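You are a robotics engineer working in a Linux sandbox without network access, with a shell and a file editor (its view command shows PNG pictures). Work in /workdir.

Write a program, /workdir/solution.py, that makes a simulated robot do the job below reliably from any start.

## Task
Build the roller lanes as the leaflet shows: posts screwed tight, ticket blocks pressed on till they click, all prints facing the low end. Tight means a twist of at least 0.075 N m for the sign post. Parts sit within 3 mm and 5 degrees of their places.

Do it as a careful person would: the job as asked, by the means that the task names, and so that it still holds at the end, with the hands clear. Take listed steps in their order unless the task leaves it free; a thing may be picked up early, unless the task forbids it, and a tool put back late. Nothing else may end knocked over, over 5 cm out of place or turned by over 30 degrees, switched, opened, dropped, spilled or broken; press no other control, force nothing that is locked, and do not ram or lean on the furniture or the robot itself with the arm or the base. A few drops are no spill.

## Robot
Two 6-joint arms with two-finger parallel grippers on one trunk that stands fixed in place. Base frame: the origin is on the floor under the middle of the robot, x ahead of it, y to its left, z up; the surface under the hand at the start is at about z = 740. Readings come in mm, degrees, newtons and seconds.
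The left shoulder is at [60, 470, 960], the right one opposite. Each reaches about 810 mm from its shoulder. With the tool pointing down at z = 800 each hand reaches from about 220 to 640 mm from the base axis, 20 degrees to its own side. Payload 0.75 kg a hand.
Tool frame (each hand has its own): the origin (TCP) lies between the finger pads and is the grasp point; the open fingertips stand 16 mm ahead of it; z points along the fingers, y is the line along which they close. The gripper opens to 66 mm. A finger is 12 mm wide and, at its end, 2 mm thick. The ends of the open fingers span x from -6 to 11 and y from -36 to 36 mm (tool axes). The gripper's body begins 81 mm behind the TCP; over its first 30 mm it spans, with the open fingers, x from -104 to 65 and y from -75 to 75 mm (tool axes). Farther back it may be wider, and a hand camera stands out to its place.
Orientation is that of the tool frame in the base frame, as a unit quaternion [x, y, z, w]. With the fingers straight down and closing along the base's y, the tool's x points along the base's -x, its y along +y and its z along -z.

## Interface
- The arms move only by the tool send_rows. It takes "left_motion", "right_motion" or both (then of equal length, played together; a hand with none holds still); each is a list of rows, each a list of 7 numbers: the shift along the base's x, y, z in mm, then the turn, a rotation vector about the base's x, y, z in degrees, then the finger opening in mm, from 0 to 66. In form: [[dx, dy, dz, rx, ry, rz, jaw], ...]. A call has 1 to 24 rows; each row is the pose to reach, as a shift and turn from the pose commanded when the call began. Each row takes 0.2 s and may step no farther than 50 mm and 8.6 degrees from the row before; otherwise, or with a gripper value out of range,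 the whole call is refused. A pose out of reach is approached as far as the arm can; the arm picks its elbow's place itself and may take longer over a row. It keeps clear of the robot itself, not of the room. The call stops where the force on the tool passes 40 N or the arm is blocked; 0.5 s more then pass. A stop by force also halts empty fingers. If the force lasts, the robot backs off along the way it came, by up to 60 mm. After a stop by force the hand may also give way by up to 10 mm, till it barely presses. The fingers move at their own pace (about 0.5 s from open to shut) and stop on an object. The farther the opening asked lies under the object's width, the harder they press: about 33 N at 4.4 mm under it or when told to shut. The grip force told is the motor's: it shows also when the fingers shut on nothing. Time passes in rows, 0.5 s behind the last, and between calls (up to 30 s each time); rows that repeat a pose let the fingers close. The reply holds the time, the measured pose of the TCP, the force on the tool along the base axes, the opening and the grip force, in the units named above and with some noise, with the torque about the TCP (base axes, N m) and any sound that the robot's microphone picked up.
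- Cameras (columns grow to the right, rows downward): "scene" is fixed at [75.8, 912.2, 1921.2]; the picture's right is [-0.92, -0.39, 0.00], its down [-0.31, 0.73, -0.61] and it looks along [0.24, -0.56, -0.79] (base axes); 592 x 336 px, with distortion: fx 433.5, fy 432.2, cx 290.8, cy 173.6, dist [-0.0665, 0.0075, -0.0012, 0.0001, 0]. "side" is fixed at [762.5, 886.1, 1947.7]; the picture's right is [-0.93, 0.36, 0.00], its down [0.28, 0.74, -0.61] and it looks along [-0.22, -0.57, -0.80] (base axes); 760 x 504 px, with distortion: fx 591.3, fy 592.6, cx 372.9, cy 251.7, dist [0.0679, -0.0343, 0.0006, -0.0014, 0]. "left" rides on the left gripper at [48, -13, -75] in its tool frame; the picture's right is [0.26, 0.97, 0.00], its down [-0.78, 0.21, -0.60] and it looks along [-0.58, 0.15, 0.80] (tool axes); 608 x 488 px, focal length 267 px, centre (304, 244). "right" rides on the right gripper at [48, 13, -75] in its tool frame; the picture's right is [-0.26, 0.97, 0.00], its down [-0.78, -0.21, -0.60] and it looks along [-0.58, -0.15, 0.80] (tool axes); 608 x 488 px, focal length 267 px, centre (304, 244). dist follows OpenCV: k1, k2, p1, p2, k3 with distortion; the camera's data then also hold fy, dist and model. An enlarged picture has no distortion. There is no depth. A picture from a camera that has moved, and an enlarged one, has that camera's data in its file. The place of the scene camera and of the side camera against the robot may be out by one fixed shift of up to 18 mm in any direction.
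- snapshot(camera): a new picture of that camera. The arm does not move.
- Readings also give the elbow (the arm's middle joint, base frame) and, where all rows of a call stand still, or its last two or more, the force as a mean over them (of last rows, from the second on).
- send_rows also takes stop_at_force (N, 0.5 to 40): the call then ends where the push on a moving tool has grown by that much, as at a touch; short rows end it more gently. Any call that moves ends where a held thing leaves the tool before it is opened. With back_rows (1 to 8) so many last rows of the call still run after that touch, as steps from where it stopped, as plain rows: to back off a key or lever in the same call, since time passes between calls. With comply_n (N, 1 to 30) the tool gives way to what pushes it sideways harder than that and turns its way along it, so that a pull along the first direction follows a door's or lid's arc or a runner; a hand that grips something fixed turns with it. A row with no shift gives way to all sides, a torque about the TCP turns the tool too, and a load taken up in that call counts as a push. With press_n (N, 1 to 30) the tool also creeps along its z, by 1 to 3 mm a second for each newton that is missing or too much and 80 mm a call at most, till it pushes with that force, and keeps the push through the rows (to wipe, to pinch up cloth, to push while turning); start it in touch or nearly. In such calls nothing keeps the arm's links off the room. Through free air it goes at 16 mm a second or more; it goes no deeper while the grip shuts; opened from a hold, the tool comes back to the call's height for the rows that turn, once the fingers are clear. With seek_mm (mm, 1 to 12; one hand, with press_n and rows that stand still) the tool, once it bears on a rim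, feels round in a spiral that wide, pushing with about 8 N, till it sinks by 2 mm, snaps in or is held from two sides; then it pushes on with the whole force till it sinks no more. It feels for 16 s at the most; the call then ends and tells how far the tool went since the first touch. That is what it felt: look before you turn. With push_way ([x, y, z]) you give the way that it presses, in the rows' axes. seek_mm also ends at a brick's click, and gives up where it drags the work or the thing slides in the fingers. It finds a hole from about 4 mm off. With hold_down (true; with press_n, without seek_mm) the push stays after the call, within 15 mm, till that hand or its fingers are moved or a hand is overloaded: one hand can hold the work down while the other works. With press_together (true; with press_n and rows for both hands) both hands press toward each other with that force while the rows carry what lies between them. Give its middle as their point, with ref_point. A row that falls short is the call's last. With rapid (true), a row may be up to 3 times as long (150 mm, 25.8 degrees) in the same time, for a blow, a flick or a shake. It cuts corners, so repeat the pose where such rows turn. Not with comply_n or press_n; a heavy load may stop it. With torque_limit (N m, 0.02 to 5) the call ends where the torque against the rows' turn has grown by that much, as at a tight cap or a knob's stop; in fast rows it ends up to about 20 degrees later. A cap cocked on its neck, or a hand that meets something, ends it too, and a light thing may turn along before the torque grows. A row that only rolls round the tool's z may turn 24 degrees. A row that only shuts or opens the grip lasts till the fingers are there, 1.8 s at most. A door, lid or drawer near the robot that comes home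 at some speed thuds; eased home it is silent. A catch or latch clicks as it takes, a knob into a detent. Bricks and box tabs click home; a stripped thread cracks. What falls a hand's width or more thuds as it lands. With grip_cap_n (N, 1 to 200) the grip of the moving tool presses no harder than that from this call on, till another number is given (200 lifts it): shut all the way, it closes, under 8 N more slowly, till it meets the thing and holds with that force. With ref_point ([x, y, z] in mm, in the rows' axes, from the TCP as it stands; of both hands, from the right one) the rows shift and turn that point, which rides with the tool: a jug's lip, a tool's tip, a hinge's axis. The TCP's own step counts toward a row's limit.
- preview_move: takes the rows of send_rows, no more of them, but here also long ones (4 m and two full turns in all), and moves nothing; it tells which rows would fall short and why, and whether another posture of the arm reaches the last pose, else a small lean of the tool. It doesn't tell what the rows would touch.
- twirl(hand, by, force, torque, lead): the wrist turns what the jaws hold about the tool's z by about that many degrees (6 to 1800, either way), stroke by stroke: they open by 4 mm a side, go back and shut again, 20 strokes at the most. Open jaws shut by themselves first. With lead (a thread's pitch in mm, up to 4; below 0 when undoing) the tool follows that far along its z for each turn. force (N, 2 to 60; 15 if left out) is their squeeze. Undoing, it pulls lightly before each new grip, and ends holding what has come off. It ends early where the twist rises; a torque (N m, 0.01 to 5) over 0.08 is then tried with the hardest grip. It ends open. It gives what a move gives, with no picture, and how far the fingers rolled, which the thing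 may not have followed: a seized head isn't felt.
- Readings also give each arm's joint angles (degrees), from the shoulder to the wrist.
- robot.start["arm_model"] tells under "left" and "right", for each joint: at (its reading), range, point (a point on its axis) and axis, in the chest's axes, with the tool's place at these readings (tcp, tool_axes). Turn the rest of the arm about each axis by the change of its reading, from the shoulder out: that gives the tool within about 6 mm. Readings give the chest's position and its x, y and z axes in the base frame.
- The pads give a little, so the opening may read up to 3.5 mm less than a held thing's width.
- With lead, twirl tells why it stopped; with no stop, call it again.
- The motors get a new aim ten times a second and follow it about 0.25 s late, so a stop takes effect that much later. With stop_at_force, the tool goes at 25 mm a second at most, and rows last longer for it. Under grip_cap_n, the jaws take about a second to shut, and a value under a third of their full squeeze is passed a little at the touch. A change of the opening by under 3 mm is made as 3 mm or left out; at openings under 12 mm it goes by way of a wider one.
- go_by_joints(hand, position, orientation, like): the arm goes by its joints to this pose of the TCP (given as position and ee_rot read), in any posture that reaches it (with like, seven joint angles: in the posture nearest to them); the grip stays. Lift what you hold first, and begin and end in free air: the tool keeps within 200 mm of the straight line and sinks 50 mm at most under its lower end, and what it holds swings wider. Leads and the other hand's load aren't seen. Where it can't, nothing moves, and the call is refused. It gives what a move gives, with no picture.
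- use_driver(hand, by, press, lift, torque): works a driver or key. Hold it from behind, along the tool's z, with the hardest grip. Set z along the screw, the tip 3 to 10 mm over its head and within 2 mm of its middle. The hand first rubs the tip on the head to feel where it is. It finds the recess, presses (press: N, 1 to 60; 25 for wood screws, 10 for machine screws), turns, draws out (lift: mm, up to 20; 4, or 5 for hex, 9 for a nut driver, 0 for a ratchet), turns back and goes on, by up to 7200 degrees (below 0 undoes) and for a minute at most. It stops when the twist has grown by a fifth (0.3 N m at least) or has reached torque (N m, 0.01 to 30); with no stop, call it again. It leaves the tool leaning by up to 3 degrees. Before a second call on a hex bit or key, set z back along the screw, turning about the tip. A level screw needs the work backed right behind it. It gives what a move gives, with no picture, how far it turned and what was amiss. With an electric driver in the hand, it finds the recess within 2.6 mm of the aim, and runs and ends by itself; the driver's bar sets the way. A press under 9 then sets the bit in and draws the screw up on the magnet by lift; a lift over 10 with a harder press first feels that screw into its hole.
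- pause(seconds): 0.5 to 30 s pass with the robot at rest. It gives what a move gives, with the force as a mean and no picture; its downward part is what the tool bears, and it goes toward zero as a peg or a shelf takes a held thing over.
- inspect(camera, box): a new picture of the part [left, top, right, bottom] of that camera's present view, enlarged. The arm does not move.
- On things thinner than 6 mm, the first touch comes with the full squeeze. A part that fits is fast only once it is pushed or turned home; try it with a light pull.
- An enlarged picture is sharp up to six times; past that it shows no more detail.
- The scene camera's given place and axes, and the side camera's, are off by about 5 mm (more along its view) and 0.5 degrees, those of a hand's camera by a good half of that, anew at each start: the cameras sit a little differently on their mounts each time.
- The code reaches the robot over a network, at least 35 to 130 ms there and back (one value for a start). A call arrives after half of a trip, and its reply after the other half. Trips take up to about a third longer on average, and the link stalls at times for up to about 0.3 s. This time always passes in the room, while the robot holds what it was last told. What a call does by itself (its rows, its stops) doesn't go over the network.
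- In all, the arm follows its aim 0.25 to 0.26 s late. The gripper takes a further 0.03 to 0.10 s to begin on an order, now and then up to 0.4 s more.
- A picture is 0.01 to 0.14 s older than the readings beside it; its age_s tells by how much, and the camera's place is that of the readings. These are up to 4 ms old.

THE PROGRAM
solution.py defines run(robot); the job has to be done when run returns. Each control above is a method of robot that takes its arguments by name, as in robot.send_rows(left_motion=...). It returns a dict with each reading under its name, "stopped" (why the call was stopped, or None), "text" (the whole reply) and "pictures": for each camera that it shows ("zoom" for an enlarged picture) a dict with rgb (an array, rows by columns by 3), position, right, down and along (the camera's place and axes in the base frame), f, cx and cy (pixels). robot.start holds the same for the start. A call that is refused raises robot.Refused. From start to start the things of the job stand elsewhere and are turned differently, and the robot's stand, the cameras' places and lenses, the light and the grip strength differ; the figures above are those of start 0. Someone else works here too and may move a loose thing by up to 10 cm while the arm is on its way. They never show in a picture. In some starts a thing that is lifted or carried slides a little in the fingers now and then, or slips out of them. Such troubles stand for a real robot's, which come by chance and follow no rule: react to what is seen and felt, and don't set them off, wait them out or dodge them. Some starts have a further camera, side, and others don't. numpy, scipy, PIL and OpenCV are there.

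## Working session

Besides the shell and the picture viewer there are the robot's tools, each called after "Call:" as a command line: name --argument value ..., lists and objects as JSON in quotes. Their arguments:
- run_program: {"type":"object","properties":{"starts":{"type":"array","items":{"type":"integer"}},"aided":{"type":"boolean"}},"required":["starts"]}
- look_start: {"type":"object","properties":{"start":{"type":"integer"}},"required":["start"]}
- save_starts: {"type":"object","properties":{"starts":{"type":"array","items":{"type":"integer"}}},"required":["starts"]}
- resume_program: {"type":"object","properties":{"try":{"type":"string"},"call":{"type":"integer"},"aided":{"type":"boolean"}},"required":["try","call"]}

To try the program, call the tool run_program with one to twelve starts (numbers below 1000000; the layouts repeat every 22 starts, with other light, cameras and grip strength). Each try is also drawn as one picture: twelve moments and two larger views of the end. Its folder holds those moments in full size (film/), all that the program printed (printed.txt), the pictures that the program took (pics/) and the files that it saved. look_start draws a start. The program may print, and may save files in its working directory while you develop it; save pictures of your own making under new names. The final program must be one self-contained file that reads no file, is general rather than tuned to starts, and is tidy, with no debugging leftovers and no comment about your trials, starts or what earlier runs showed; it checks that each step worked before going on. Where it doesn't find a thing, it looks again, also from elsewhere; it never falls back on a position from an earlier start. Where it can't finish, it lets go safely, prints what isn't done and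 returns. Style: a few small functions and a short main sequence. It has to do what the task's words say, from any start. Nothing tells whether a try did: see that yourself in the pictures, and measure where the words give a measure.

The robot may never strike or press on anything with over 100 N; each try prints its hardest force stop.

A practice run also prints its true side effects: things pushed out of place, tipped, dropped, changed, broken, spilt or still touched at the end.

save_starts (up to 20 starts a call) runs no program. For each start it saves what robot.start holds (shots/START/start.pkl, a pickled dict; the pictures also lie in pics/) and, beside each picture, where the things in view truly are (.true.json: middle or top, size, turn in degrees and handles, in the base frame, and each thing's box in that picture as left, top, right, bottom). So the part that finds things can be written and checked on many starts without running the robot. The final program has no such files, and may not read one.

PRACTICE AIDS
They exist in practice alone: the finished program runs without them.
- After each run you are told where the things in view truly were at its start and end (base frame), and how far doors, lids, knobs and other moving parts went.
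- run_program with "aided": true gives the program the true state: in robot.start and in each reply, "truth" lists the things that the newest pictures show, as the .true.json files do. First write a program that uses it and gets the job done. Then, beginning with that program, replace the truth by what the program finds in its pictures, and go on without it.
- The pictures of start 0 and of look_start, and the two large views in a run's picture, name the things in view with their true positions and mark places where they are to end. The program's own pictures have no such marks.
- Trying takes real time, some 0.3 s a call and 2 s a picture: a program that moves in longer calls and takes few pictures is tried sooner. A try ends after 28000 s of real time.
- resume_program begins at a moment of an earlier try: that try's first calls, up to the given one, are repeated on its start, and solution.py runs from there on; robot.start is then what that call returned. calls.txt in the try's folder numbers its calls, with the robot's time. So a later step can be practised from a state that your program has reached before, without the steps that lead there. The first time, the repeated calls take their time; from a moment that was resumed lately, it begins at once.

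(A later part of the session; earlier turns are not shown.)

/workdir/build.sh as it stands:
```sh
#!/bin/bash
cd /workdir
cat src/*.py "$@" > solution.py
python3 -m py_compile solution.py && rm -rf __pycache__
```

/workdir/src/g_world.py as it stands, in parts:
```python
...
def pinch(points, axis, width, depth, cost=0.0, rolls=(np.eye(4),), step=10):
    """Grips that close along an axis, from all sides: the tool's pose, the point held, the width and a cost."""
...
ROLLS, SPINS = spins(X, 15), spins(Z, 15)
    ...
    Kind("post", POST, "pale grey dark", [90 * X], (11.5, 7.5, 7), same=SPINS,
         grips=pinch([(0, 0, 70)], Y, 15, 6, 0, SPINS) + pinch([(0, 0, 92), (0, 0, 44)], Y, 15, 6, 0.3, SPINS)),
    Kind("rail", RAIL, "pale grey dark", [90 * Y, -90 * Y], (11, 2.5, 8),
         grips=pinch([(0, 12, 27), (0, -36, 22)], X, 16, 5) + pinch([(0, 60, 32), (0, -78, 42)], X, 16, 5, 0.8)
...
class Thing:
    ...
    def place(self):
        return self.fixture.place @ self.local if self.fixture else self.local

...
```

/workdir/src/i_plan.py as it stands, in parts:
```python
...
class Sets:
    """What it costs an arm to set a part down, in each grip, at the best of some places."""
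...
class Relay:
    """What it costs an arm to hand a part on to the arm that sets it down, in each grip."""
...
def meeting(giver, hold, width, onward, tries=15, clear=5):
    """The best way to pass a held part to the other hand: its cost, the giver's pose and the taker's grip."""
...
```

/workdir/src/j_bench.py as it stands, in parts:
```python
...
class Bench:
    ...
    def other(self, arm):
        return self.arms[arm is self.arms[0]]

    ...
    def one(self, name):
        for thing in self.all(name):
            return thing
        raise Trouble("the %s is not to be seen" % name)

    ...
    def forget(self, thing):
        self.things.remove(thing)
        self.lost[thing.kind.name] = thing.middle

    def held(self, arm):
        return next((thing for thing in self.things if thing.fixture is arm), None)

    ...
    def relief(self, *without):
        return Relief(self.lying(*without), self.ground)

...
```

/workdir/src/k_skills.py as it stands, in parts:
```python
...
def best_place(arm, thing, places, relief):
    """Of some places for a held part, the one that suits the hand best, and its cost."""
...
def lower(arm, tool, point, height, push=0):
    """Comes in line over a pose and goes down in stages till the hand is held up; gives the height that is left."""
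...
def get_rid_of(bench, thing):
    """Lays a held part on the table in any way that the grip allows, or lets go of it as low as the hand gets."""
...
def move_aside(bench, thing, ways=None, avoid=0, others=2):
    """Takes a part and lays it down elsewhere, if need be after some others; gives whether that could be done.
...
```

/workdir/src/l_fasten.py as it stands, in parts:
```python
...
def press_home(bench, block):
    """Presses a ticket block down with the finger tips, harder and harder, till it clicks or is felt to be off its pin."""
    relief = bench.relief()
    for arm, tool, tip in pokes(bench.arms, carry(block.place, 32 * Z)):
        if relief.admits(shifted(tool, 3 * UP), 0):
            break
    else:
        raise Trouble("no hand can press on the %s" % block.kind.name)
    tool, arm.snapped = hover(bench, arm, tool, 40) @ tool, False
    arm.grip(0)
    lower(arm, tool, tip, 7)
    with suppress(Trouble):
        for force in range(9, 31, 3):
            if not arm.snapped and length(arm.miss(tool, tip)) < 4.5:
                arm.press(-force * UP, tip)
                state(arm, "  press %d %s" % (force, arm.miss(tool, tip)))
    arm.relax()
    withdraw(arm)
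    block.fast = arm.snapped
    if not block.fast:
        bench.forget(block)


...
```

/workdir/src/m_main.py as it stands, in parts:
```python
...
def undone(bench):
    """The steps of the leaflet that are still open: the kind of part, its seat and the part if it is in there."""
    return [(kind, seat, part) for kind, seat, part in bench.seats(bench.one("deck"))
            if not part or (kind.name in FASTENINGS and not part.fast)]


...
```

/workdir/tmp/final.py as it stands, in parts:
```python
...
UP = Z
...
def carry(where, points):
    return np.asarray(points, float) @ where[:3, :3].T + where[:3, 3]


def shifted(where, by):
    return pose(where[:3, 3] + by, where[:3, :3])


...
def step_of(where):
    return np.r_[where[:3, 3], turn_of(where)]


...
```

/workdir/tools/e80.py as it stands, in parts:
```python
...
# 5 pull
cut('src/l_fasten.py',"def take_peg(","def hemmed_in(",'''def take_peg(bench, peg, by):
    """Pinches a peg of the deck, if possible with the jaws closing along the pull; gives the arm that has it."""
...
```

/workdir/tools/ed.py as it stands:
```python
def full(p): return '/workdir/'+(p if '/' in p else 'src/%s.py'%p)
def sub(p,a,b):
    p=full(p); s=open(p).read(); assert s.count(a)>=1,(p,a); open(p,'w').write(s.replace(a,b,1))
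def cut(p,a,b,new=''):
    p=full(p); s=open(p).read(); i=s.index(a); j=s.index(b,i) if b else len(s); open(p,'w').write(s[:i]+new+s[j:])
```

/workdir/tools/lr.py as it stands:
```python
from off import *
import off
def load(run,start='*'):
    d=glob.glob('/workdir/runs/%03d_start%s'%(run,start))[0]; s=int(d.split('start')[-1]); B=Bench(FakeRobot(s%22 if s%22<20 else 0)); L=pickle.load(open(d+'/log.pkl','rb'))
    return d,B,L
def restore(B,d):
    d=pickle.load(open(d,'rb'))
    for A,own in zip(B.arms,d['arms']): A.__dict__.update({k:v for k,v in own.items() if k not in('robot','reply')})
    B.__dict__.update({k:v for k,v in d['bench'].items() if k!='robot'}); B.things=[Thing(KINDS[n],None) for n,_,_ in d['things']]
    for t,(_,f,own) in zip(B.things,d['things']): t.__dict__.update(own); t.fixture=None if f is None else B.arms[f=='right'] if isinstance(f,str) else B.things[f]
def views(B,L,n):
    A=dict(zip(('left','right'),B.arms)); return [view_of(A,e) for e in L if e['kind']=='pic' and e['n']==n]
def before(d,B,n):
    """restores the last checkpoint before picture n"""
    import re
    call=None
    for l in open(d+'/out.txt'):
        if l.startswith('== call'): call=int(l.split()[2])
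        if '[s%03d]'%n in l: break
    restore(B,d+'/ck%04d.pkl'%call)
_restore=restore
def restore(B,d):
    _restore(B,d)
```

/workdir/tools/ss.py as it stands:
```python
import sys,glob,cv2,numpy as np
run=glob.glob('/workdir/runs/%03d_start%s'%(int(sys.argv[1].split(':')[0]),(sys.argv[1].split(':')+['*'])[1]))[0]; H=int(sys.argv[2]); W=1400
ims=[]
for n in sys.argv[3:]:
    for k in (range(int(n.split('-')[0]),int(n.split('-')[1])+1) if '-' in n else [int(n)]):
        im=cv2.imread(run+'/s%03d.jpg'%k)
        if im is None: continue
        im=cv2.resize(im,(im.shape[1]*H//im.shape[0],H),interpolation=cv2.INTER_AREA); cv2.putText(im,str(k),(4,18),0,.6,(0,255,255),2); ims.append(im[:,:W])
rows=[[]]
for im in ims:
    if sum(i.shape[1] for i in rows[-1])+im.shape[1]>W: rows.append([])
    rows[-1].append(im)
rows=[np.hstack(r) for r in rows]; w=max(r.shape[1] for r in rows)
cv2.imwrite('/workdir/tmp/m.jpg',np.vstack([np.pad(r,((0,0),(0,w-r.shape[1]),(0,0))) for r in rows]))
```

```bash
cd /workdir/tools; python3 - <<'E'
from ed import *
sub('l_fasten','''    """Presses a ticket block down with the finger tips, harder and harder, till it clicks or is felt to be off its pin."""''','''    """Presses a ticket block down, harder and harder, till it clicks. One that perches on its pin is taken off."""''')
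sub('l_fasten','''    lower(arm, tool, tip, 7)
''','''    perched = lower(arm, tool, tip, 7) > 4
''')
sub('l_fasten','''    if not block.fast:
        bench.forget(block)
''','''    if perched and not block.fast:
        block.local, block.fixture, block.stray = shifted(block.place, 4 * UP), None, True
        move_aside(bench, block)
    elif not block.fast:
        bench.forget(block)
''')
E
cat > t93.py <<'E'
from lr import *
import sys
for run,start,name in ((40,72,'tr0497.pkl'),(40,74,'tr1043.pkl')):
    d,B,L=load(run,start); restore(B,d+'/'+name)
    for arm in B.arms:
        t=B.held(arm)
        if not t: continue
        off.lay_down=lambda B,t,place:print('lay',step_of(place),carry(place,t.shape.cloud)[:,2].min())
        t0=time.time(); off.get_rid_of(B,t); print(time.time()-t0)
        kind,seat,_=undone(B)[0]; deck=B.one('deck')
        sets=[Sets(a,kind,deck.place@seat@kind.same,B.relief()) for a in B.arms]; own,other=sets[::arm.sign]
        print(best_place(arm,t,own.places,own.relief)[1],own.least.min(),other.least.min(),[meeting(arm,t.local,arm.width,o)[0] for o in (other,Relay(other.arm,own))])
E
python3 t93.py; grep -n "spot\|stroke [lr]" ../runs/040_start72/out.txt; sed -n 55,76p ../runs/040_start72/out.txt | cut -c1-170
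```

```text
lay [ 340.   -669.5   795.5   -75.73  -58.11  -58.11] 788.2509107099866
0.3427243232727051
inf 2.1530128671111877 1.3150302133732257 [inf, inf]
lay [457.68 547.68 760.    84.92 -35.18 -35.18] 746.0
0.06595802307128906
inf 2.604218071386918 1.099137059334836 [np.float64(1.8701784073885848), np.float64(5.6382926815166545)]
14:spot 2.7384098964250088 0.7384098964250088 [459.03 -18.73 761.     0.     0.   -84.98] [459.03 -18.73 761.     0.     0.   -84.98]
57:stroke right 13 40.00000000000001
88:spot 2.887198955938083 0.8871989559380831 [458.38 -28.52 761.     0.     0.   -84.9 ] [458.38 -28.52 761.     0.     0.   -84.9 ]
91:stroke right 10 29.999999999999993
  AUDIT deck [-8.76  2.26  0.    0.    0.   -0.03] []
== call 152 clock 257.2 real 306 post
stroke right 13 40.00000000000001
  fixture deck 2 0.84 255 [-0.38  0.7  -0.47 -0.29 -0.03 -0.35]
    [s010]
  stroke 96 [-0.    0.76  0.29] [-0.2  -1.16 -0.31] F [-11.4 -11.6   4.1] M [0.15, -0.05, 0.14] w 13.8 33.3  
  stroke 192 [-0.55  0.96  1.22] [ 0.35 -1.41  0.56] F [-10.3 -12.    3. ] M [0.14, 0.02, 0.1] w 13.8 33.4  
  stroke 288 [-0.16  0.54 -1.9 ] [-0.65 -2.23 -0.67] F [ -9.4 -10.2   2.8] M [0.11, 0.03, 0.14] w 13.8 33.1  
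  stroke 384 [0.41 0.19 1.61] [ 0.22 -1.98 -0.15] F [-9.6 -9.5  1.9] M [0.15, -0.08, 0.14] w 13.8 32.9  
  stroke 480 [ 0.24  1.1  -0.12] [-1.36 -3.54 -0.34] F [-7.1 -8.6  2.5] M [0.0, 0.2, 0.18] w 13.4 32.8  
  stroke 576 [-0.34 -1.04 -0.85] [-1.15 -3.66 -0.86] F [-8.4 -8.6  2.8] M [0.07, 0.08, 0.17] w 13.8 33.0  
  stroke 672 [ 1.03  1.26 -0.32] [-2.55 -4.65 -0.15] F [-6.3 -7.7  1.4] M [0.04, -0.16, 0.12] w 13.8 33.3  
  stroke 768 [-0.11 -0.22  0.71] [-2.39 -4.15 -1.51] F [-4.7 -8.   1.1] M [0.04, -0.01, 0.2] w 13.8 32.7  
  empty [-1.26 -1.3  -3.69]
  stroke 864 [0.88 0.42 1.72] [-1.46 -3.8   1.79] F [-6.5 -8.1  2.1] M [0.1, 0.08, 0.2] w 13.4 32.6  
  stroke 960 [0.59 0.54 1.13] [-1.62 -2.94  1.75] F [-6.8 -8.1  0.9] M [0.13, -0.22, 0.16] w 13.8 33.0  
  stroke 1056 [-0.12  0.33  2.16] [-2.21 -3.28 -0.26] F [-7.3 -8.2  2.6] M [0.05, -0.08, 0.28] w 13.4 33.1  
  stroke 1152 [ 0.53 -0.59 -0.09] [-5.37 -0.26 -0.76] F [-4.9 -7.9  1.4] M [-0.1, -0.09, 0.16] w 13.4 32.9  
  stroke 1248 [-0.51 -0.01  0.25] [-5.22  1.61 -1.83] F [ -7.2 -11.    3. ] M [0.14, -0.06, 0.17] w 13.4 33.3  
  stroke 1344 [-1.31 -0.29 -1.  ] [-5.11  3.35 -0.71] F [ -5.6 -10.4   1.8] M [0.06, -0.08, 0.1] w 13.4 32.5  
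TROUBLE the fingers are not true on the post [('build', 2152), ('screw', 1946)]
    [s011]
```

```bash
cd /workdir/tools; python3 - <<'E'
from ed import *
sub('g_world',''' + pinch([(0, 0, 92), (0, 0, 44)], Y, 15, 6, 0.3, SPINS)),''',''' + pinch([(0, 0, 92), (0, 0, 44)], Y, 15, 6, 0.3, SPINS)
         + pinch([(0, 0, 25)], Y, 15, 6, 1, SPINS)),''')
E
python3 t93.py; cat dryall.sh; time ./dryall.sh 2>&1 | tail -24 | cut -c1-200
```

```text
lay [ 340.   -669.5   795.5   -75.73  -58.11  -58.11] 788.2509107099866
0.33898067474365234
inf 2.1530128671111877 1.3150302133732257 [np.float64(4.212037103055415), inf]
lay [457.68 547.68 760.    84.92 -35.18 -35.18] 746.0
0.06580638885498047
inf 2.604218071386918 1.099137059334836 [np.float64(1.8701784073885848), np.float64(5.6382926815166545)]
#!/bin/bash
cd /workdir/tools
A=(); B=(); i=0; for s in ${@:-$(seq 0 19)}; do if ((i%2)); then B+=($s); else A+=($s); fi; i=$((i+1)); done
(OMP_NUM_THREADS=1 OPENBLAS_NUM_THREADS=1 timeout 560 python3 dry.py ${A[@]} > ../tmp/dry_a.txt 2>&1 & OMP_NUM_THREADS=1 OPENBLAS_NUM_THREADS=1 timeout 560 python3 dry.py ${B[@]} > ../tmp/dry_b.txt 2>&1; wait)
cat ../tmp/dry_a.txt ../tmp/dry_b.txt | grep -v '^spot' | cut -c1-220
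0 OK 626 4063 102 5  r0.4 r0.4 h9.5n p5.5 p4.5 r5.8 r2.8 r0.8 r1.5 r0.7 r0.9 r2.1 r0.8 r0.6 r0.4 r1.8 y3.8 o4.0 s1.3 s0.6 h5.4 22s
2 OK 516 3049 91 2  p1.8 p0.8 r2.5 r0.4 r0.3 r1.4 r4.3 r0.9 r2.7 r0.6 r3.0 r1.6 r4.1n y3.6 o4.9 s0.4 s0.4 h1.7 17s
4 OK 530 3378 90 6  p2.5 p5.6 r0.5 r3.2 r4.9 r1.2 r1.0 r1.0 r0.5 r1.6 r1.4 r1.6 r1.6 y4.7 o3.6 s0.5 s1.3 h11.1 17s
6 OK 518 3265 91 4  h7.3n p1.8 p4.0 r0.4 r0.8 r4.7 r4.5 r1.2 r2.5 r0.8 r2.2 r0.7 r2.3 r2.3 y3.7 o3.9 s0.4 s0.6 h6.2 17s
8 OK 551 3415 92 5  p0.9 p1.7 r0.3 r0.4 r1.5 r4.7 r1.2 r2.6 r1.2 r1.7 r0.7 r2.6 r1.9 y3.6 o4.0 s0.3 s0.5 h8.9 18s
10 OK 638 3804 110 5  r1.4 r0.5 y3.6n p3.2 p5.6 r0.7 r4.3 r4.8 r1.3 r1.1 r0.9 r0.6 r0.6 r0.4 r1.5 r1.4 y4.9 o3.7 s0.6 s1.9 h6.7n 25s
12 OK 678 4054 113 4  y1.9n r1.2 o3.7n r5.4n h6.7n p4.6 p5.6 r0.7 r3.3 r5.6 r1.3 r1.0 r1.1 r0.7 r0.7 r0.5 r1.6 r1.4 y0.5 o3.6 s0.6 s1.9 h6.7n 26s
14 OK 513 3313 90 3  h4.1n p4.1 p1.6 r4.7 r1.4 r0.5 r1.5 r4.1n r1.1 r2.9 r1.6 r2.2 r1.5 r1.9 y4.0 o4.1 s0.9 s0.5 h4.0 16s
16 OK 653 4008 110 3  o1.2n r0.4 r4.5n p1.9 p4.6 r0.4 r0.9 r4.6 r1.7 r1.1 r1.2 r0.6 r0.9 r1.5 r1.7 r3.6n y5.5 o3.5 s0.4 s0.7 h6.4 24s
18 OK 590 3624 99 5  r0.4 p0.3 p0.5 r0.4 r0.7 r5.9 r1.2 r0.6 r1.1 r0.5 r1.9 r1.4 r2.1 r2.4 y7.2 o8.9 s1.4 s7.0 h2.6 20s
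1 OK 561 3549 92 6  y3.0 p0.3 p0.3 r0.4 r0.3 r0.4 r0.9 r3.9 r4.6 r2.7 r4.4 r2.0 r4.6 r2.9 y5.8 o6.0n s0.5 s0.7 h1.8 23s
3 OK 571 3534 101 2  h1.9 p2.7 p1.1 r3.9 r0.6 r0.4 r1.3 r4.5 r0.8 r2.6 r0.6 r2.0 r1.3 r2.4 y3.8 o3.8 s0.6 s0.5 h3.0 19s
5 OK 592 3772 95 4  r0.4 p0.5 p0.3 r5.3 r0.9 r0.5 r0.9 r0.7 r0.6 r1.2 r0.5 r1.2 r2.0 r2.2 y7.4 o8.9 s3.8 s1.1 h0.5 20s
7 OK 509 3158 87 2  r5.4n p0.9 p1.8 r0.4 r0.5 r1.9 r1.0 r1.3 r2.6 r0.8 r2.6 r1.1 r2.0 r0.5 y5.8 o4.0 s0.5 s0.6 h2.1 12s
9 OK 595 3780 98 4  r0.5 y4.7n h8.9n p1.9 p5.6 r0.4 r1.7 r4.9 r1.2 r1.1 r0.7 r0.4 r0.6 r0.4 r1.7 r1.5 y3.9 o3.7 s0.4 s1.0 h5.0 20s
11 OK 652 4266 107 6  r0.4 p5.5 p5.5 r5.4 r2.9 r1.1 r1.2 r0.7 r1.0 r1.4 r1.1 r0.6 r1.4 r2.1 y3.8 o5.0 s2.4 s0.7 h5.5 24s
13 OK 482 2953 82 3  p1.6 p0.5 r2.4 r0.5 r0.4 r1.3 r4.8 r0.9 r3.5 r0.7 r1.7 r1.7 r3.6 y3.7 o3.6 s0.5 s0.5 h3.0 17s
15 OK 548 3389 94 5  p0.7 p1.6 r0.4 r0.5 r1.1 r2.4 r2.1 r4.7 r1.3 r4.7 r0.9 r4.5 r2.5n y4.7n o4.9 s0.4 s0.5 h1.9 25s
17 OK 590 3835 98 6  o5.2 h4.5n p5.6 p4.2 r5.2 r5.4 r1.1 r1.0 r1.1 r0.5 r0.6 r0.6 r0.5 r1.4 r3.8 y8.8 o3.7 s3.3 s0.9 h5.6 26s
19 OK 626 4063 99 7  o5.0 r4.3 y9.1 p1.1 p2.2 r0.4 r0.4 r0.9 r2.6 r5.1 r4.7 r4.8 r4.7 r4.6n r4.5 r3.7 y4.7 o3.6 s0.3 s0.4 h5.8n 32s
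real	3m38.319s
user	6m35.218s
sys	0m18.803s
```

```bash
cd /workdir; ./build.sh dev/common.py; grep -n "DOUBTFUL *=" solution.py; df -h /workdir | tail -1
```

```text
853:SURE, LIKELY, DOUBTFUL = 0.9, 0.66, 0.6
/dev/vda        252G   15G   68G  18% /
```

Call:
run_program --starts '[72,74,93,77,79,80,81,82]' --aided true

```text
start 72: the program ran to its end; ended at 1891 s after 1057 calls; force stops 0; side effects: none; picture: runs/041_start72/film.png
truly, at the start (base frame, mm): lane deck middle [460.0, -11.0, 756.0], turned -85.0 degrees; side rail middle [473.0, -235.0, 778.0], turned -83.0 degrees; side rail middle [479.0, -285.0, 778.0], turned -83.0 degrees; side rail middle [486.0, -335.0, 778.0], turned -83.0 degrees; roller middle [324.0, 462.0, 751.0], turned 58.0 degrees; roller middle [444.0, 352.0, 757.0], turned -90.0 degrees; roller middle [496.0, 352.0, 757.0], turned -90.0 degrees; roller middle [630.0, 189.0, 751.0], turned 101.0 degrees; roller middle [331.0, 202.0, 751.0], turned 34.0 degrees; roller middle [319.0, 315.0, 751.0], turned 132.0 degrees; roller middle [496.0, 228.0, 757.0], turned -90.0 degrees; roller middle [620.0, 288.0, 751.0], turned -143.0 degrees; front stop middle [412.0, -430.0, 774.0], turned -83.0 degrees; front stop middle [462.0, -423.0, 774.0], turned -83.0 degrees; header sign middle [707.0, -177.0, 765.0], turned 123.0 degrees; sign post middle [533.0, -389.0, 815.0], turned -83.0 degrees
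truly, at the end (base frame, mm): lane deck middle [461.0, -12.0, 756.0], turned -85.0 degrees; side rail middle [452.0, 84.0, 783.0], turned -85.0 degrees; side rail middle [461.0, -11.0, 783.0], turned -85.0 degrees; side rail middle [469.0, -108.0, 783.0], turned -85.0 degrees; roller middle [406.0, -67.0, 780.0], turned 95.0 degrees; roller middle [541.0, 43.0, 795.0], turned 96.0 degrees; roller middle [445.0, 35.0, 785.0], turned -85.0 degrees; roller middle [397.0, 30.0, 780.0], turned 95.0 degrees; roller middle [453.0, -62.0, 785.0], turned 95.0 degrees; roller middle [493.0, 40.0, 790.0], turned -85.0 degrees; roller middle [549.0, -52.0, 795.0], turned -85.0 degrees; roller middle [501.0, -58.0, 790.0], turned 95.0 degrees; front stop middle [363.0, 29.0, 797.0], turned -85.0 degrees; front stop middle [372.0, -69.0, 797.0], turned -85.0 degrees; header sign middle [584.0, -1.0, 886.0], turned -85.0 degrees; sign post middle [583.0, 47.0, 821.0], turned -115.0 degrees
DONE 0

start 74: the program ran to its end; ended at 2328 s after 1236 calls; force stops 0; side effects: none; picture: runs/041_start74/film.png
truly, at the start (base frame, mm): lane deck middle [490.0, -27.0, 756.0], turned -88.0 degrees; side rail middle [449.0, -223.0, 778.0], turned -84.0 degrees; side rail middle [454.0, -273.0, 778.0], turned -84.0 degrees; side rail middle [459.0, -323.0, 778.0], turned -84.0 degrees; roller middle [314.0, 381.0, 751.0], turned -80.0 degrees; roller middle [481.0, 335.0, 757.0], turned -94.0 degrees; roller middle [533.0, 332.0, 757.0], turned -94.0 degrees; roller middle [585.0, 328.0, 757.0], turned -94.0 degrees; roller middle [519.0, 477.0, 751.0], turned 18.0 degrees; roller middle [420.0, 161.0, 757.0], turned -86.0 degrees; roller middle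 [526.0, 208.0, 757.0], turned -94.0 degrees; roller middle [577.0, 205.0, 757.0], turned -94.0 degrees; front stop middle [382.0, -415.0, 774.0], turned -84.0 degrees; front stop middle [432.0, -411.0, 774.0], turned -84.0 degrees; header sign middle [710.0, -266.0, 765.0], turned -22.0 degrees; sign post middle [504.0, -378.0, 815.0], turned -84.0 degrees
truly, at the end (base frame, mm): lane deck middle [413.0, -63.0, 756.0], turned -87.0 degrees; side rail middle [408.0, 34.0, 783.0], turned -87.0 degrees; side rail middle [413.0, -62.0, 783.0], turned -87.0 degrees; side rail middle [418.0, -159.0, 783.0], turned -87.0 degrees; roller middle [495.0, -11.0, 795.0], turned 93.0 degrees; roller middle [452.0, -108.0, 790.0], turned -87.0 degrees; roller middle [403.0, -112.0, 785.0], turned -87.0 degrees; roller middle [356.0, -114.0, 780.0], turned -87.0 degrees; roller middle [446.0, -13.0, 790.0], turned 93.0 degrees; roller middle [500.0, -104.0, 795.0], turned -87.0 degrees; roller middle [398.0, -16.0, 785.0], turned 93.0 degrees; roller middle [350.0, -18.0, 780.0], turned -88.0 degrees; front stop middle [317.0, -18.0, 797.0], turned -87.0 degrees; front stop middle [321.0, -114.0, 797.0], turned -87.0 degrees; header sign middle [536.0, -55.0, 886.0], turned -87.0 degrees; sign post middle [536.0, -8.0, 821.0], turned -117.0 degrees
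DONE 4

start 93: the program ran to its end; ended at 1917 s after 1082 calls; force stops 0; side effects: none; picture: runs/041_start93/film.png
truly, at the start (base frame, mm): lane deck middle [503.0, 1.0, 756.0], turned 89.0 degrees; side rail middle [578.0, -180.0, 778.0], turned -106.0 degrees; side rail middle [564.0, -228.0, 778.0], turned -106.0 degrees; side rail middle [550.0, -276.0, 778.0], turned -106.0 degrees; roller middle [316.0, 353.0, 751.0], turned -113.0 degrees; roller middle [372.0, 495.0, 751.0], turned 23.0 degrees; roller middle [561.0, 459.0, 751.0], turned -51.0 degrees; roller middle [539.0, 335.0, 757.0], turned -90.0 degrees; roller middle [382.0, 211.0, 757.0], turned -90.0 degrees; roller middle [318.0, -95.0, 751.0], turned 111.0 degrees; roller middle [486.0, 211.0, 757.0], turned -90.0 degrees; roller middle [538.0, 211.0, 757.0], turned -90.0 degrees; front stop middle [444.0, -334.0, 774.0], turned -106.0 degrees; front stop middle [492.0, -348.0, 774.0], turned -106.0 degrees; header sign middle [538.0, -495.0, 765.0], turned -173.0 degrees; sign post middle [571.0, -345.0, 815.0], turned -106.0 degrees
truly, at the end (base frame, mm): lane deck middle [415.0, 14.0, 756.0], turned 90.0 degrees; side rail middle [415.0, 110.0, 783.0], turned 90.0 degrees; side rail middle [414.0, -82.0, 783.0], turned 90.0 degrees; side rail middle [414.0, 14.0, 783.0], turned 90.0 degrees; roller middle [331.0, 62.0, 795.0], turned -91.0 degrees; roller middle [378.0, -35.0, 790.0], turned 89.0 degrees; roller middle [426.0, -36.0, 785.0], turned -90.0 degrees; roller middle [331.0, -33.0, 795.0], turned -90.0 degrees; roller middle [378.0, 64.0, 790.0], turned 90.0 degrees; roller middle [474.0, -35.0, 780.0], turned -90.0 degrees; roller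 middle [475.0, 60.0, 780.0], turned -91.0 degrees; roller middle [427.0, 61.0, 785.0], turned -91.0 degrees; front stop middle [508.0, -34.0, 797.0], turned 90.0 degrees; front stop middle [509.0, 62.0, 797.0], turned -91.0 degrees; header sign middle [290.0, 14.0, 886.0], turned 90.0 degrees; sign post middle [288.0, -33.0, 821.0], turned 44.0 degrees
DONE 2

start 77: the program ran to its end; ended at 1977 s after 1062 calls; force stops 0; side effects: none; picture: runs/041_start77/film.png
truly, at the start (base frame, mm): lane deck middle [520.0, 101.0, 756.0], turned -1.0 degrees; side rail middle [522.0, -103.0, 778.0], turned -103.0 degrees; side rail middle [511.0, -152.0, 778.0], turned -103.0 degrees; side rail middle [499.0, -200.0, 778.0], turned -103.0 degrees; roller middle [339.0, 515.0, 754.0], turned 170.0 degrees; roller middle [320.0, 372.0, 751.0], turned 95.0 degrees; roller middle [482.0, 552.0, 751.0], turned -19.0 degrees; roller middle [548.0, 452.0, 757.0], turned -90.0 degrees; roller middle [360.0, 144.0, 751.0], turned 84.0 degrees; roller middle [444.0, 328.0, 757.0], turned -90.0 degrees; roller middle [637.0, 549.0, 751.0], turned 154.0 degrees; roller middle [667.0, 279.0, 751.0], turned -94.0 degrees; front stop middle [397.0, -264.0, 774.0], turned -103.0 degrees; front stop middle [446.0, -275.0, 774.0], turned -103.0 degrees; header sign middle [326.0, -271.0, 765.0], turned -93.0 degrees; sign post middle [524.0, -268.0, 815.0], turned -103.0 degrees
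truly, at the end (base frame, mm): lane deck middle [454.0, 102.0, 756.0], turned -1.0 degrees; side rail middle [358.0, 104.0, 783.0], turned -1.0 degrees; side rail middle [454.0, 102.0, 783.0], turned -1.0 degrees; side rail middle [550.0, 101.0, 783.0], turned -1.0 degrees; roller middle [502.0, 185.0, 795.0], turned -1.0 degrees; roller middle [502.0, 90.0, 785.0], turned -1.0 degrees; roller middle [502.0, 41.0, 780.0], turned 179.0 degrees; roller middle [406.0, 186.0, 795.0], turned -1.0 degrees; roller middle [406.0, 90.0, 785.0], turned -1.0 degrees; roller middle [407.0, 138.0, 790.0], turned -1.0 degrees; roller middle [503.0, 137.0, 790.0], turned 179.0 degrees; roller middle [405.0, 43.0, 780.0], turned -1.0 degrees; front stop middle [405.0, 9.0, 797.0], turned -1.0 degrees; front stop middle [502.0, 8.0, 797.0], turned -1.0 degrees; header sign middle [455.0, 225.0, 886.0], turned -1.0 degrees; sign post middle [407.0, 228.0, 821.0], turned 34.0 degrees
DONE 0

start 79: the program ran to its end; ended at 1859 s after 1020 calls; force stops 0; side effects: none; picture: runs/041_start79/film.png
truly, at the start (base frame, mm): lane deck middle [423.0, -63.0, 756.0], turned -98.0 degrees; side rail middle [430.0, -260.0, 778.0], turned -94.0 degrees; side rail middle [427.0, -310.0, 778.0], turned -94.0 degrees; side rail middle [424.0, -360.0, 778.0], turned -94.0 degrees; roller middle [331.0, 391.0, 754.0], turned 119.0 degrees; roller middle [421.0, 185.0, 757.0], turned 93.0 degrees; roller middle [539.0, 151.0, 751.0], turned -102.0 degrees; roller middle [498.0, 302.0, 757.0], turned -90.0 degrees; roller middle [364.0, 142.0, 757.0], turned -88.0 degrees; roller middle [477.0, 436.0, 751.0], turned 6.0 degrees; roller middle [616.0, 132.0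, 751.0], turned 54.0 degrees; roller middle [465.0, 134.0, 757.0], turned -92.0 degrees; front stop middle [334.0, -439.0, 774.0], turned -94.0 degrees; front stop middle [384.0, -442.0, 774.0], turned -94.0 degrees; header sign middle [680.0, -157.0, 765.0], turned -121.0 degrees; sign post middle [460.0, -422.0, 815.0], turned -94.0 degrees
truly, at the end (base frame, mm): lane deck middle [429.0, -61.0, 756.0], turned -95.0 degrees; side rail middle [420.0, -157.0, 783.0], turned -95.0 degrees; side rail middle [429.0, -61.0, 783.0], turned -95.0 degrees; side rail middle [437.0, 35.0, 783.0], turned -95.0 degrees; roller middle [459.0, -114.0, 790.0], turned 85.0 degrees; roller middle [468.0, -16.0, 790.0], turned -95.0 degrees; roller middle [508.0, -117.0, 795.0], turned 85.0 degrees; roller middle [372.0, -9.0, 780.0], turned -95.0 degrees; roller middle [422.0, -14.0, 785.0], turned 85.0 degrees; roller middle [412.0, -108.0, 785.0], turned 85.0 degrees; roller middle [365.0, -105.0, 780.0], turned -95.0 degrees; roller middle [517.0, -22.0, 795.0], turned -95.0 degrees; front stop middle [330.0, -99.0, 797.0], turned -95.0 degrees; front stop middle [339.0, -5.0, 797.0], turned -95.0 degrees; header sign middle [552.0, -72.0, 886.0], turned -96.0 degrees; sign post middle [550.0, -120.0, 821.0], turned 130.0 degrees
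DONE 1

start 80: the program ran to its end; ended at 1905 s after 1049 calls; force stops 0; side effects: none; picture: runs/041_start80/film.png
truly, at the start (base frame, mm): lane deck middle [466.0, 0.0, 756.0], turned -96.0 degrees; side rail middle [392.0, -221.0, 778.0], turned -63.0 degrees; side rail middle [415.0, -266.0, 778.0], turned -63.0 degrees; side rail middle [438.0, -310.0, 778.0], turned -63.0 degrees; roller middle [328.0, 395.0, 757.0], turned -94.0 degrees; roller middle [399.0, 336.0, 757.0], turned -89.0 degrees; roller middle [277.0, 187.0, 751.0], turned -120.0 degrees; roller middle [536.0, 284.0, 756.0], turned 22.0 degrees; roller middle [642.0, 371.0, 751.0], turned 9.0 degrees; roller middle [401.0, 212.0, 757.0], turned -89.0 degrees; roller middle [453.0, 213.0, 757.0], turned -89.0 degrees; roller middle [505.0, 214.0, 757.0], turned -89.0 degrees; front stop middle [401.0, -425.0, 774.0], turned -63.0 degrees; front stop middle [445.0, -402.0, 774.0], turned -63.0 degrees; header sign middle [685.0, -115.0, 765.0], turned -110.0 degrees; sign post middle [501.0, -346.0, 815.0], turned -63.0 degrees
truly, at the end (base frame, mm): lane deck middle [465.0, 0.0, 756.0], turned -96.0 degrees; side rail middle [455.0, -95.0, 783.0], turned -96.0 degrees; side rail middle [475.0, 95.0, 783.0], turned -96.0 degrees; side rail middle [465.0, 0.0, 783.0], turned -96.0 degrees; roller middle [401.0, -42.0, 780.0], turned 84.0 degrees; roller middle [410.0, 53.0, 780.0], turned 84.0 degrees; roller middle [543.0, -56.0, 795.0], turned -96.0 degrees; roller middle [459.0, 47.0, 785.0], turned -96.0 degrees; roller middle [497.0, -51.0, 790.0], turned -96.0 degrees; roller middle [449.0, -47.0, 785.0], turned -96.0 degrees; roller middle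 [554.0, 37.0, 795.0], turned -96.0 degrees; roller middle [507.0, 42.0, 790.0], turned -96.0 degrees; front stop middle [367.0, -37.0, 797.0], turned 84.0 degrees; front stop middle [377.0, 58.0, 797.0], turned -96.0 degrees; header sign middle [588.0, -13.0, 886.0], turned -96.0 degrees; sign post middle [585.0, -61.0, 821.0], turned 39.0 degrees
DONE 1

start 81: the program ran to its end; ended at 1888 s after 1009 calls; force stops 0; side effects: none; picture: runs/041_start81/film.png
truly, at the start (base frame, mm): lane deck middle [512.0, -65.0, 756.0], turned -91.0 degrees; side rail middle [412.0, -251.0, 778.0], turned -93.0 degrees; side rail middle [409.0, -301.0, 778.0], turned -93.0 degrees; side rail middle [407.0, -351.0, 778.0], turned -93.0 degrees; roller middle [661.0, 333.0, 751.0], turned -179.0 degrees; roller middle [324.0, 254.0, 751.0], turned -173.0 degrees; roller middle [335.0, 341.0, 751.0], turned 111.0 degrees; roller middle [548.0, 302.0, 757.0], turned -90.0 degrees; roller middle [432.0, 132.0, 757.0], turned -171.0 degrees; roller middle [320.0, 95.0, 751.0], turned -103.0 degrees; roller middle [417.0, 377.0, 755.0], turned -87.0 degrees; roller middle [651.0, 166.0, 751.0], turned -117.0 degrees; front stop middle [318.0, -432.0, 774.0], turned -93.0 degrees; front stop middle [368.0, -435.0, 774.0], turned -93.0 degrees; header sign middle [606.0, -402.0, 765.0], turned 115.0 degrees; sign post middle [444.0, -413.0, 815.0], turned -93.0 degrees
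truly, at the end (base frame, mm): lane deck middle [444.0, -94.0, 756.0], turned -90.0 degrees; side rail middle [445.0, -189.0, 783.0], turned -90.0 degrees; side rail middle [444.0, -94.0, 783.0], turned -90.0 degrees; side rail middle [444.0, 2.0, 784.0], turned -90.0 degrees; roller middle [385.0, -47.0, 780.0], turned -90.0 degrees; roller middle [481.0, -47.0, 790.0], turned -90.0 degrees; roller middle [432.0, -140.0, 785.0], turned 90.0 degrees; roller middle [529.0, -47.0, 795.0], turned -90.0 degrees; roller middle [480.0, -141.0, 790.0], turned 90.0 degrees; roller middle [528.0, -141.0, 795.0], turned 90.0 degrees; roller middle [432.0, -47.0, 785.0], turned 90.0 degrees; roller middle [385.0, -142.0, 780.0], turned 90.0 degrees; front stop middle [351.0, -140.0, 797.0], turned -90.0 degrees; front stop middle [351.0, -45.0, 797.0], turned -90.0 degrees; header sign middle [568.0, -95.0, 886.0], turned -90.0 degrees; sign post middle [570.0, -142.0, 821.0], turned 166.0 degrees
DONE 1

start 82: the program ran to its end; ended at 2124 s after 1185 calls; force stops 0; side effects: none; picture: runs/041_start82/film.png
truly, at the start (base frame, mm): lane deck middle [530.0, -18.0, 756.0], turned -83.0 degrees; side rail middle [437.0, -191.0, 778.0], turned -92.0 degrees; side rail middle [435.0, -241.0, 778.0], turned -92.0 degrees; side rail middle [434.0, -291.0, 778.0], turned -92.0 degrees; roller middle [322.0, 393.0, 751.0], turned 89.0 degrees; roller middle [324.0, 204.0, 751.0], turned 175.0 degrees; roller middle [711.0, 307.0, 751.0], turned 150.0 degrees; roller middle [548.0, 352.0, 757.0], turned -90.0 degrees; roller middle [319.0, 59.0, 751.0], turned 99.0 degrees; roller middle [342.0, 266.0, 754.0], turned 25.0 degrees; roller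 middle [496.0, 228.0, 757.0], turned -90.0 degrees; roller middle [681.0, 163.0, 751.0], turned -166.0 degrees; front stop middle [346.0, -373.0, 774.0], turned -92.0 degrees; front stop middle [396.0, -374.0, 774.0], turned -92.0 degrees; header sign middle [717.0, -335.0, 765.0], turned 145.0 degrees; sign post middle [472.0, -352.0, 815.0], turned -92.0 degrees
truly, at the end (base frame, mm): lane deck middle [413.0, -43.0, 756.0], turned -89.0 degrees; side rail middle [410.0, 53.0, 783.0], turned -89.0 degrees; side rail middle [412.0, -43.0, 783.0], turned -89.0 degrees; side rail middle [415.0, -139.0, 783.0], turned -88.0 degrees; roller middle [448.0, 6.0, 790.0], turned -89.0 degrees; roller middle [497.0, -90.0, 795.0], turned -89.0 degrees; roller middle [352.0, 3.0, 780.0], turned 92.0 degrees; roller middle [354.0, -94.0, 780.0], turned -89.0 degrees; roller middle [495.0, 6.0, 795.0], turned 91.0 degrees; roller middle [449.0, -92.0, 790.0], turned 91.0 degrees; roller middle [399.0, 4.0, 785.0], turned -89.0 degrees; roller middle [401.0, -93.0, 785.0], turned 91.0 degrees; front stop middle [317.0, 4.0, 797.0], turned 91.0 degrees; front stop middle [319.0, -95.0, 797.0], turned -88.0 degrees; header sign middle [537.0, -41.0, 886.0], turned -89.0 degrees; sign post middle [538.0, 8.0, 821.0], turned 4.0 degrees
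DONE 1
```

```bash
cd /workdir; cp -r src bak/src_r41; cat tools/tr.sh; cd tools; ./tr.sh 41 | cut -c1-200
```

```text
#!/bin/bash
# condensed troubles of a run
r=$1; shift
for d in ${@:-$(ls -d /workdir/runs/${r}_start* | sed 's/.*start//')}; do echo "=== $d"; grep -n "TROUBLE\|DROP\|  stray\|Error\|DONE\|GAVE" /workdir/runs/${r}_start$d/out.txt | grep -v "dropped for practice" | sed -E "s/\('([a-z_]+)', [0-9]+\),? ?/\1 /g; s/\.0//g; s/; the commanded pose is now the measured one//; s/\(the readings are from after the stop\)//" | cut -c1-${W:-230}; donels: cannot access '/workdir/runs/41_start*': No such file or directory
```

```bash
cd /workdir/tools; ./tr.sh 041 | cut -c1-200
```

```text
=== 72
587:DONE troubles 0
=== 74
69:TROUBLE the fingers missed the deck [build make_room pull_deck take_hold close_on ]
509:TROUBLE the orange block doesn't sit well [build install insert check_seat ]
523:  stray orange block 14 [ 296.2  -115.54  778.53] [11 14 0.62]
619:TROUBLE the header is not where it was [build install ready hand_over sight_part ]
637:  stray header 0.98 [435.14 575.34 7507] [0.1  0.98]
653:TROUBLE the fingers missed the header [build install pick close_on ]
667:  stray header 0.91 [478.16 507.23 751.48] [09 0.91 0.9  0.58]
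722:DONE troubles 4
=== 77
625:DONE troubles 0
=== 79
132:TROUBLE the right arm was stopped: stopped in row 6 (right hand): the held thing left the tool [build install insert go travel swing follow send heed ]
152:  stray rail 0.90 [418.61  -8.16 769.57] [-08 -09  06  09  0.9   0.38]
585:DONE troubles 1
=== 80
316:TROUBLE the fingers missed the roller [build install pick close_on ]
597:DONE troubles 1
=== 81
197:TROUBLE the roller is not where it was [build install pick sight_part ]
590:DONE troubles 1
=== 82
17:  stray header 0.73 [ 714.16 -336.49  770.67] [-0.1   0.73  0.56]
72:TROUBLE the left arm was stopped: stopped in row 6 (left hand): the held thing left the tool [build make_room pull_deck line follow send heed ]
697:DONE troubles 1
=== 93
18:TROUBLE the roller is not where it was [build make_room move_aside pick sight_part ]
308:TROUBLE the left arm was stopped: stopped in row 5 (left hand): the held thing left the tool [build install pick line follow send heed ]
617:DONE troubles 2
```

```bash
cd /workdir; sed -n '60,70p;495,510p;606,668p' runs/041_start74/out.txt | grep -v "locate\|^    \[s" | cut -c1-170;  sed -n '60,72p;495,512p;606,668p' runs/041_start74/out.txt | grep -o "\[s[0-9]*\]" | tr '\n' ' '
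```

```text
  fixture deck 2 0.95 444 [-1.03 -0.91 -0.14 -0.03  0.17 -0.06]
  pulled [ -48. -127.    0.] [4. 0. 0.] [419.73 -59.97 761.     0.     0.   -86.51] 15.170870077633216
  fixture deck 2 0.84 410 [ 0.32  0.41 -0.22  0.12 -0.01  0.04]
  at grip [-1.16 -0.15 -1.03]
  at grip again [-1.03  2.53 -1.42]
    <167> stopped in row 2 (left hand): the held thing left the tool; the commanded pose is now the measured one
  shut F [-0.8 -0.1 -0.6] M [0.02, -0.02, -0.02] w 0.0 24.1 stopped in row 2 (left hand): the held thing left the tool; the commanded pose is now the measured one stopped
TROUBLE the fingers missed the deck [('build', 2157), ('make_room', 2099), ('pull_deck', 2058), ('take_hold', 2031), ('close_on', 1624)]
insert right 0.2
  held orange block 0.72 162 [ 0.74 -0.43 -0.77  0.38 -0.04 -0.02]
  fixture deck 1 0.73 273 [ 0.29  0.25  1.52  0.36 -0.31 -0.35]
  over [ 0.    0.15 -0.31] [0.35 0.26 0.07]
    stage 9.0 [ 0.11  0.57 -0.07] [1.5 0.9 3.5]
    stage 3.0 [-0.23  0.43 -0.34] [1.3 1.1 3.5]
    stage -3.0 [-1.16  0.59 -2.79] [ 1.8 -0.4  8.3]
  lowered [-1.42  0.63  0.52] F [-0.2 -1.  12.5] M [0.25, 0.14, -0.04] w 16.8 32.4  
  fixture deck 1 0.63 297 [-0.72 -0.07  1.12  0.39 -0.25  0.27]
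  seat orange block 0.92 59 [ 0.59  0.75  0.2  -0.45  0.23 -4.61]
TROUBLE the orange block doesn't sit well [('build', 2164), ('install', 1873), ('insert', 1715), ('check_seat', 1729)]
  held header 0.98 125 [ 3.93 -0.1  -5.29 -0.04 -0.01  0.28]
  part header 0.86 298 [-1.51  9.23  8.28  5.92 -1.06  0.8 ]
  at grip [ 0.42  0.01 -0.26]
  shut F [-0.1  0.1  3. ] M [0.2, 0.06, 0.03] w 50.3 33.1  
  has it F [-0.1  0.1  3. ] M [0.2, 0.06, 0.03] w 50.3 33.1  
hand over inf 1.9332346269171028 [330.    15.   985.    96.06 -80.6   11.33] [  39.17  -12.     36.21   -0.   -150.     -0.  ]
  held header 0.84 171 [ 7.54  0.06  3.71  3.74 -0.61 -1.07]
  low way (0.2, 28)
  part header 0.41 76 [  3.   -10.59   0.    -1.23  -1.55  -4.73]
TROUBLE the header is not where it was [('build', 2164), ('install', 1873), ('ready', 1843), ('hand_over', 1660), ('sight_part', 1524)]
  CENSUS 16 []
  held header 0.87 175 [ 2.74  0.35  1.29  2.18 -0.07 -0.81]
  over [ 0.42 -0.1  -0.34] [-0.18  0.12  0.21]
    stage 2.5 [ 0.69  0.59 -0.8 ] [-0.4 -0.8  5. ]
    stage -3.0 [-0.21  0.44 -3.81] [-0.3 -0.1 10.5]
  lowered [-0.21  0.44 -0.81] F [-0.3 -0.1 10.5] M [0.07, 0.08, 0.06] w 49.5 30.8  
    tint 0.40 0.00
    tint 0.98 1.00
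  hunt header -0.01 [574.1  -93.1  963.84]
  hunt header -0.02 [ 574.4  -102.67  949.51]
  stray header 0.98 [435.14 575.34 750.07] [0.1  0.98]
  CENSUS 16 []
== call 1110 clock 2043.5 real 1835 stock
spot 1.356920225294593 -0.6430797747054069 [420.03 -59.98 761.     0.     0.   -86.88] [420.03 -59.98 761.     0.     0.   -86.88]
  CENSUS 16 []
== call 1112 clock 2063.2 real 1862 deck
  part header 0.73 290 [-1.18  0.27  0.75 -0.32 -0.16 -0.46]
  marks [ 1. -1.]
plan header [434.1  575.63 752.17] 7.7 left [-15   0] [  42.5     2.     25.     -0.    127.28 -127.28]
  part header 0.65 147 [10.63  4.77  3.9   5.09  0.08 -0.04]
  at grip [-1.39 -0.5  -2.78]
  at grip again [-3.17 -1.59 -2.88]
  shut F [-1.  -0.8  8.3] M [-0.09, 0.5, 0.0] w 13.7 33.0  
TROUBLE the fingers missed the header [('build', 2164), ('install', 1871), ('pick', 1642), ('close_on', 1624)]
  CENSUS 16 []
    tint 0.39 0.00
    tint 0.91 1.00
  hunt header 5.69 [498.   455.47 760.61]
    tint 0.90 1.00
  hunt header 1.07 [478.95 482.79 771.6 ]
    tint 0.58 1.00
  stray header 0.91 [478.16 507.23 751.48] [0.09 0.91 0.9  0.58]
[s008] [s009] [s010] [s011] [s098] [s099] [s100] [s101] [s102] [s103] [s118] [s119] [s120] [s121] [s122] [s123] [s124] [s125] [s126] [s127] [s128] [s129] [s130] 
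```

```bash
cd /workdir/tools; python3 ss.py 41:74 330 118-121 124 126 127 128
```

```text
(no output)
```

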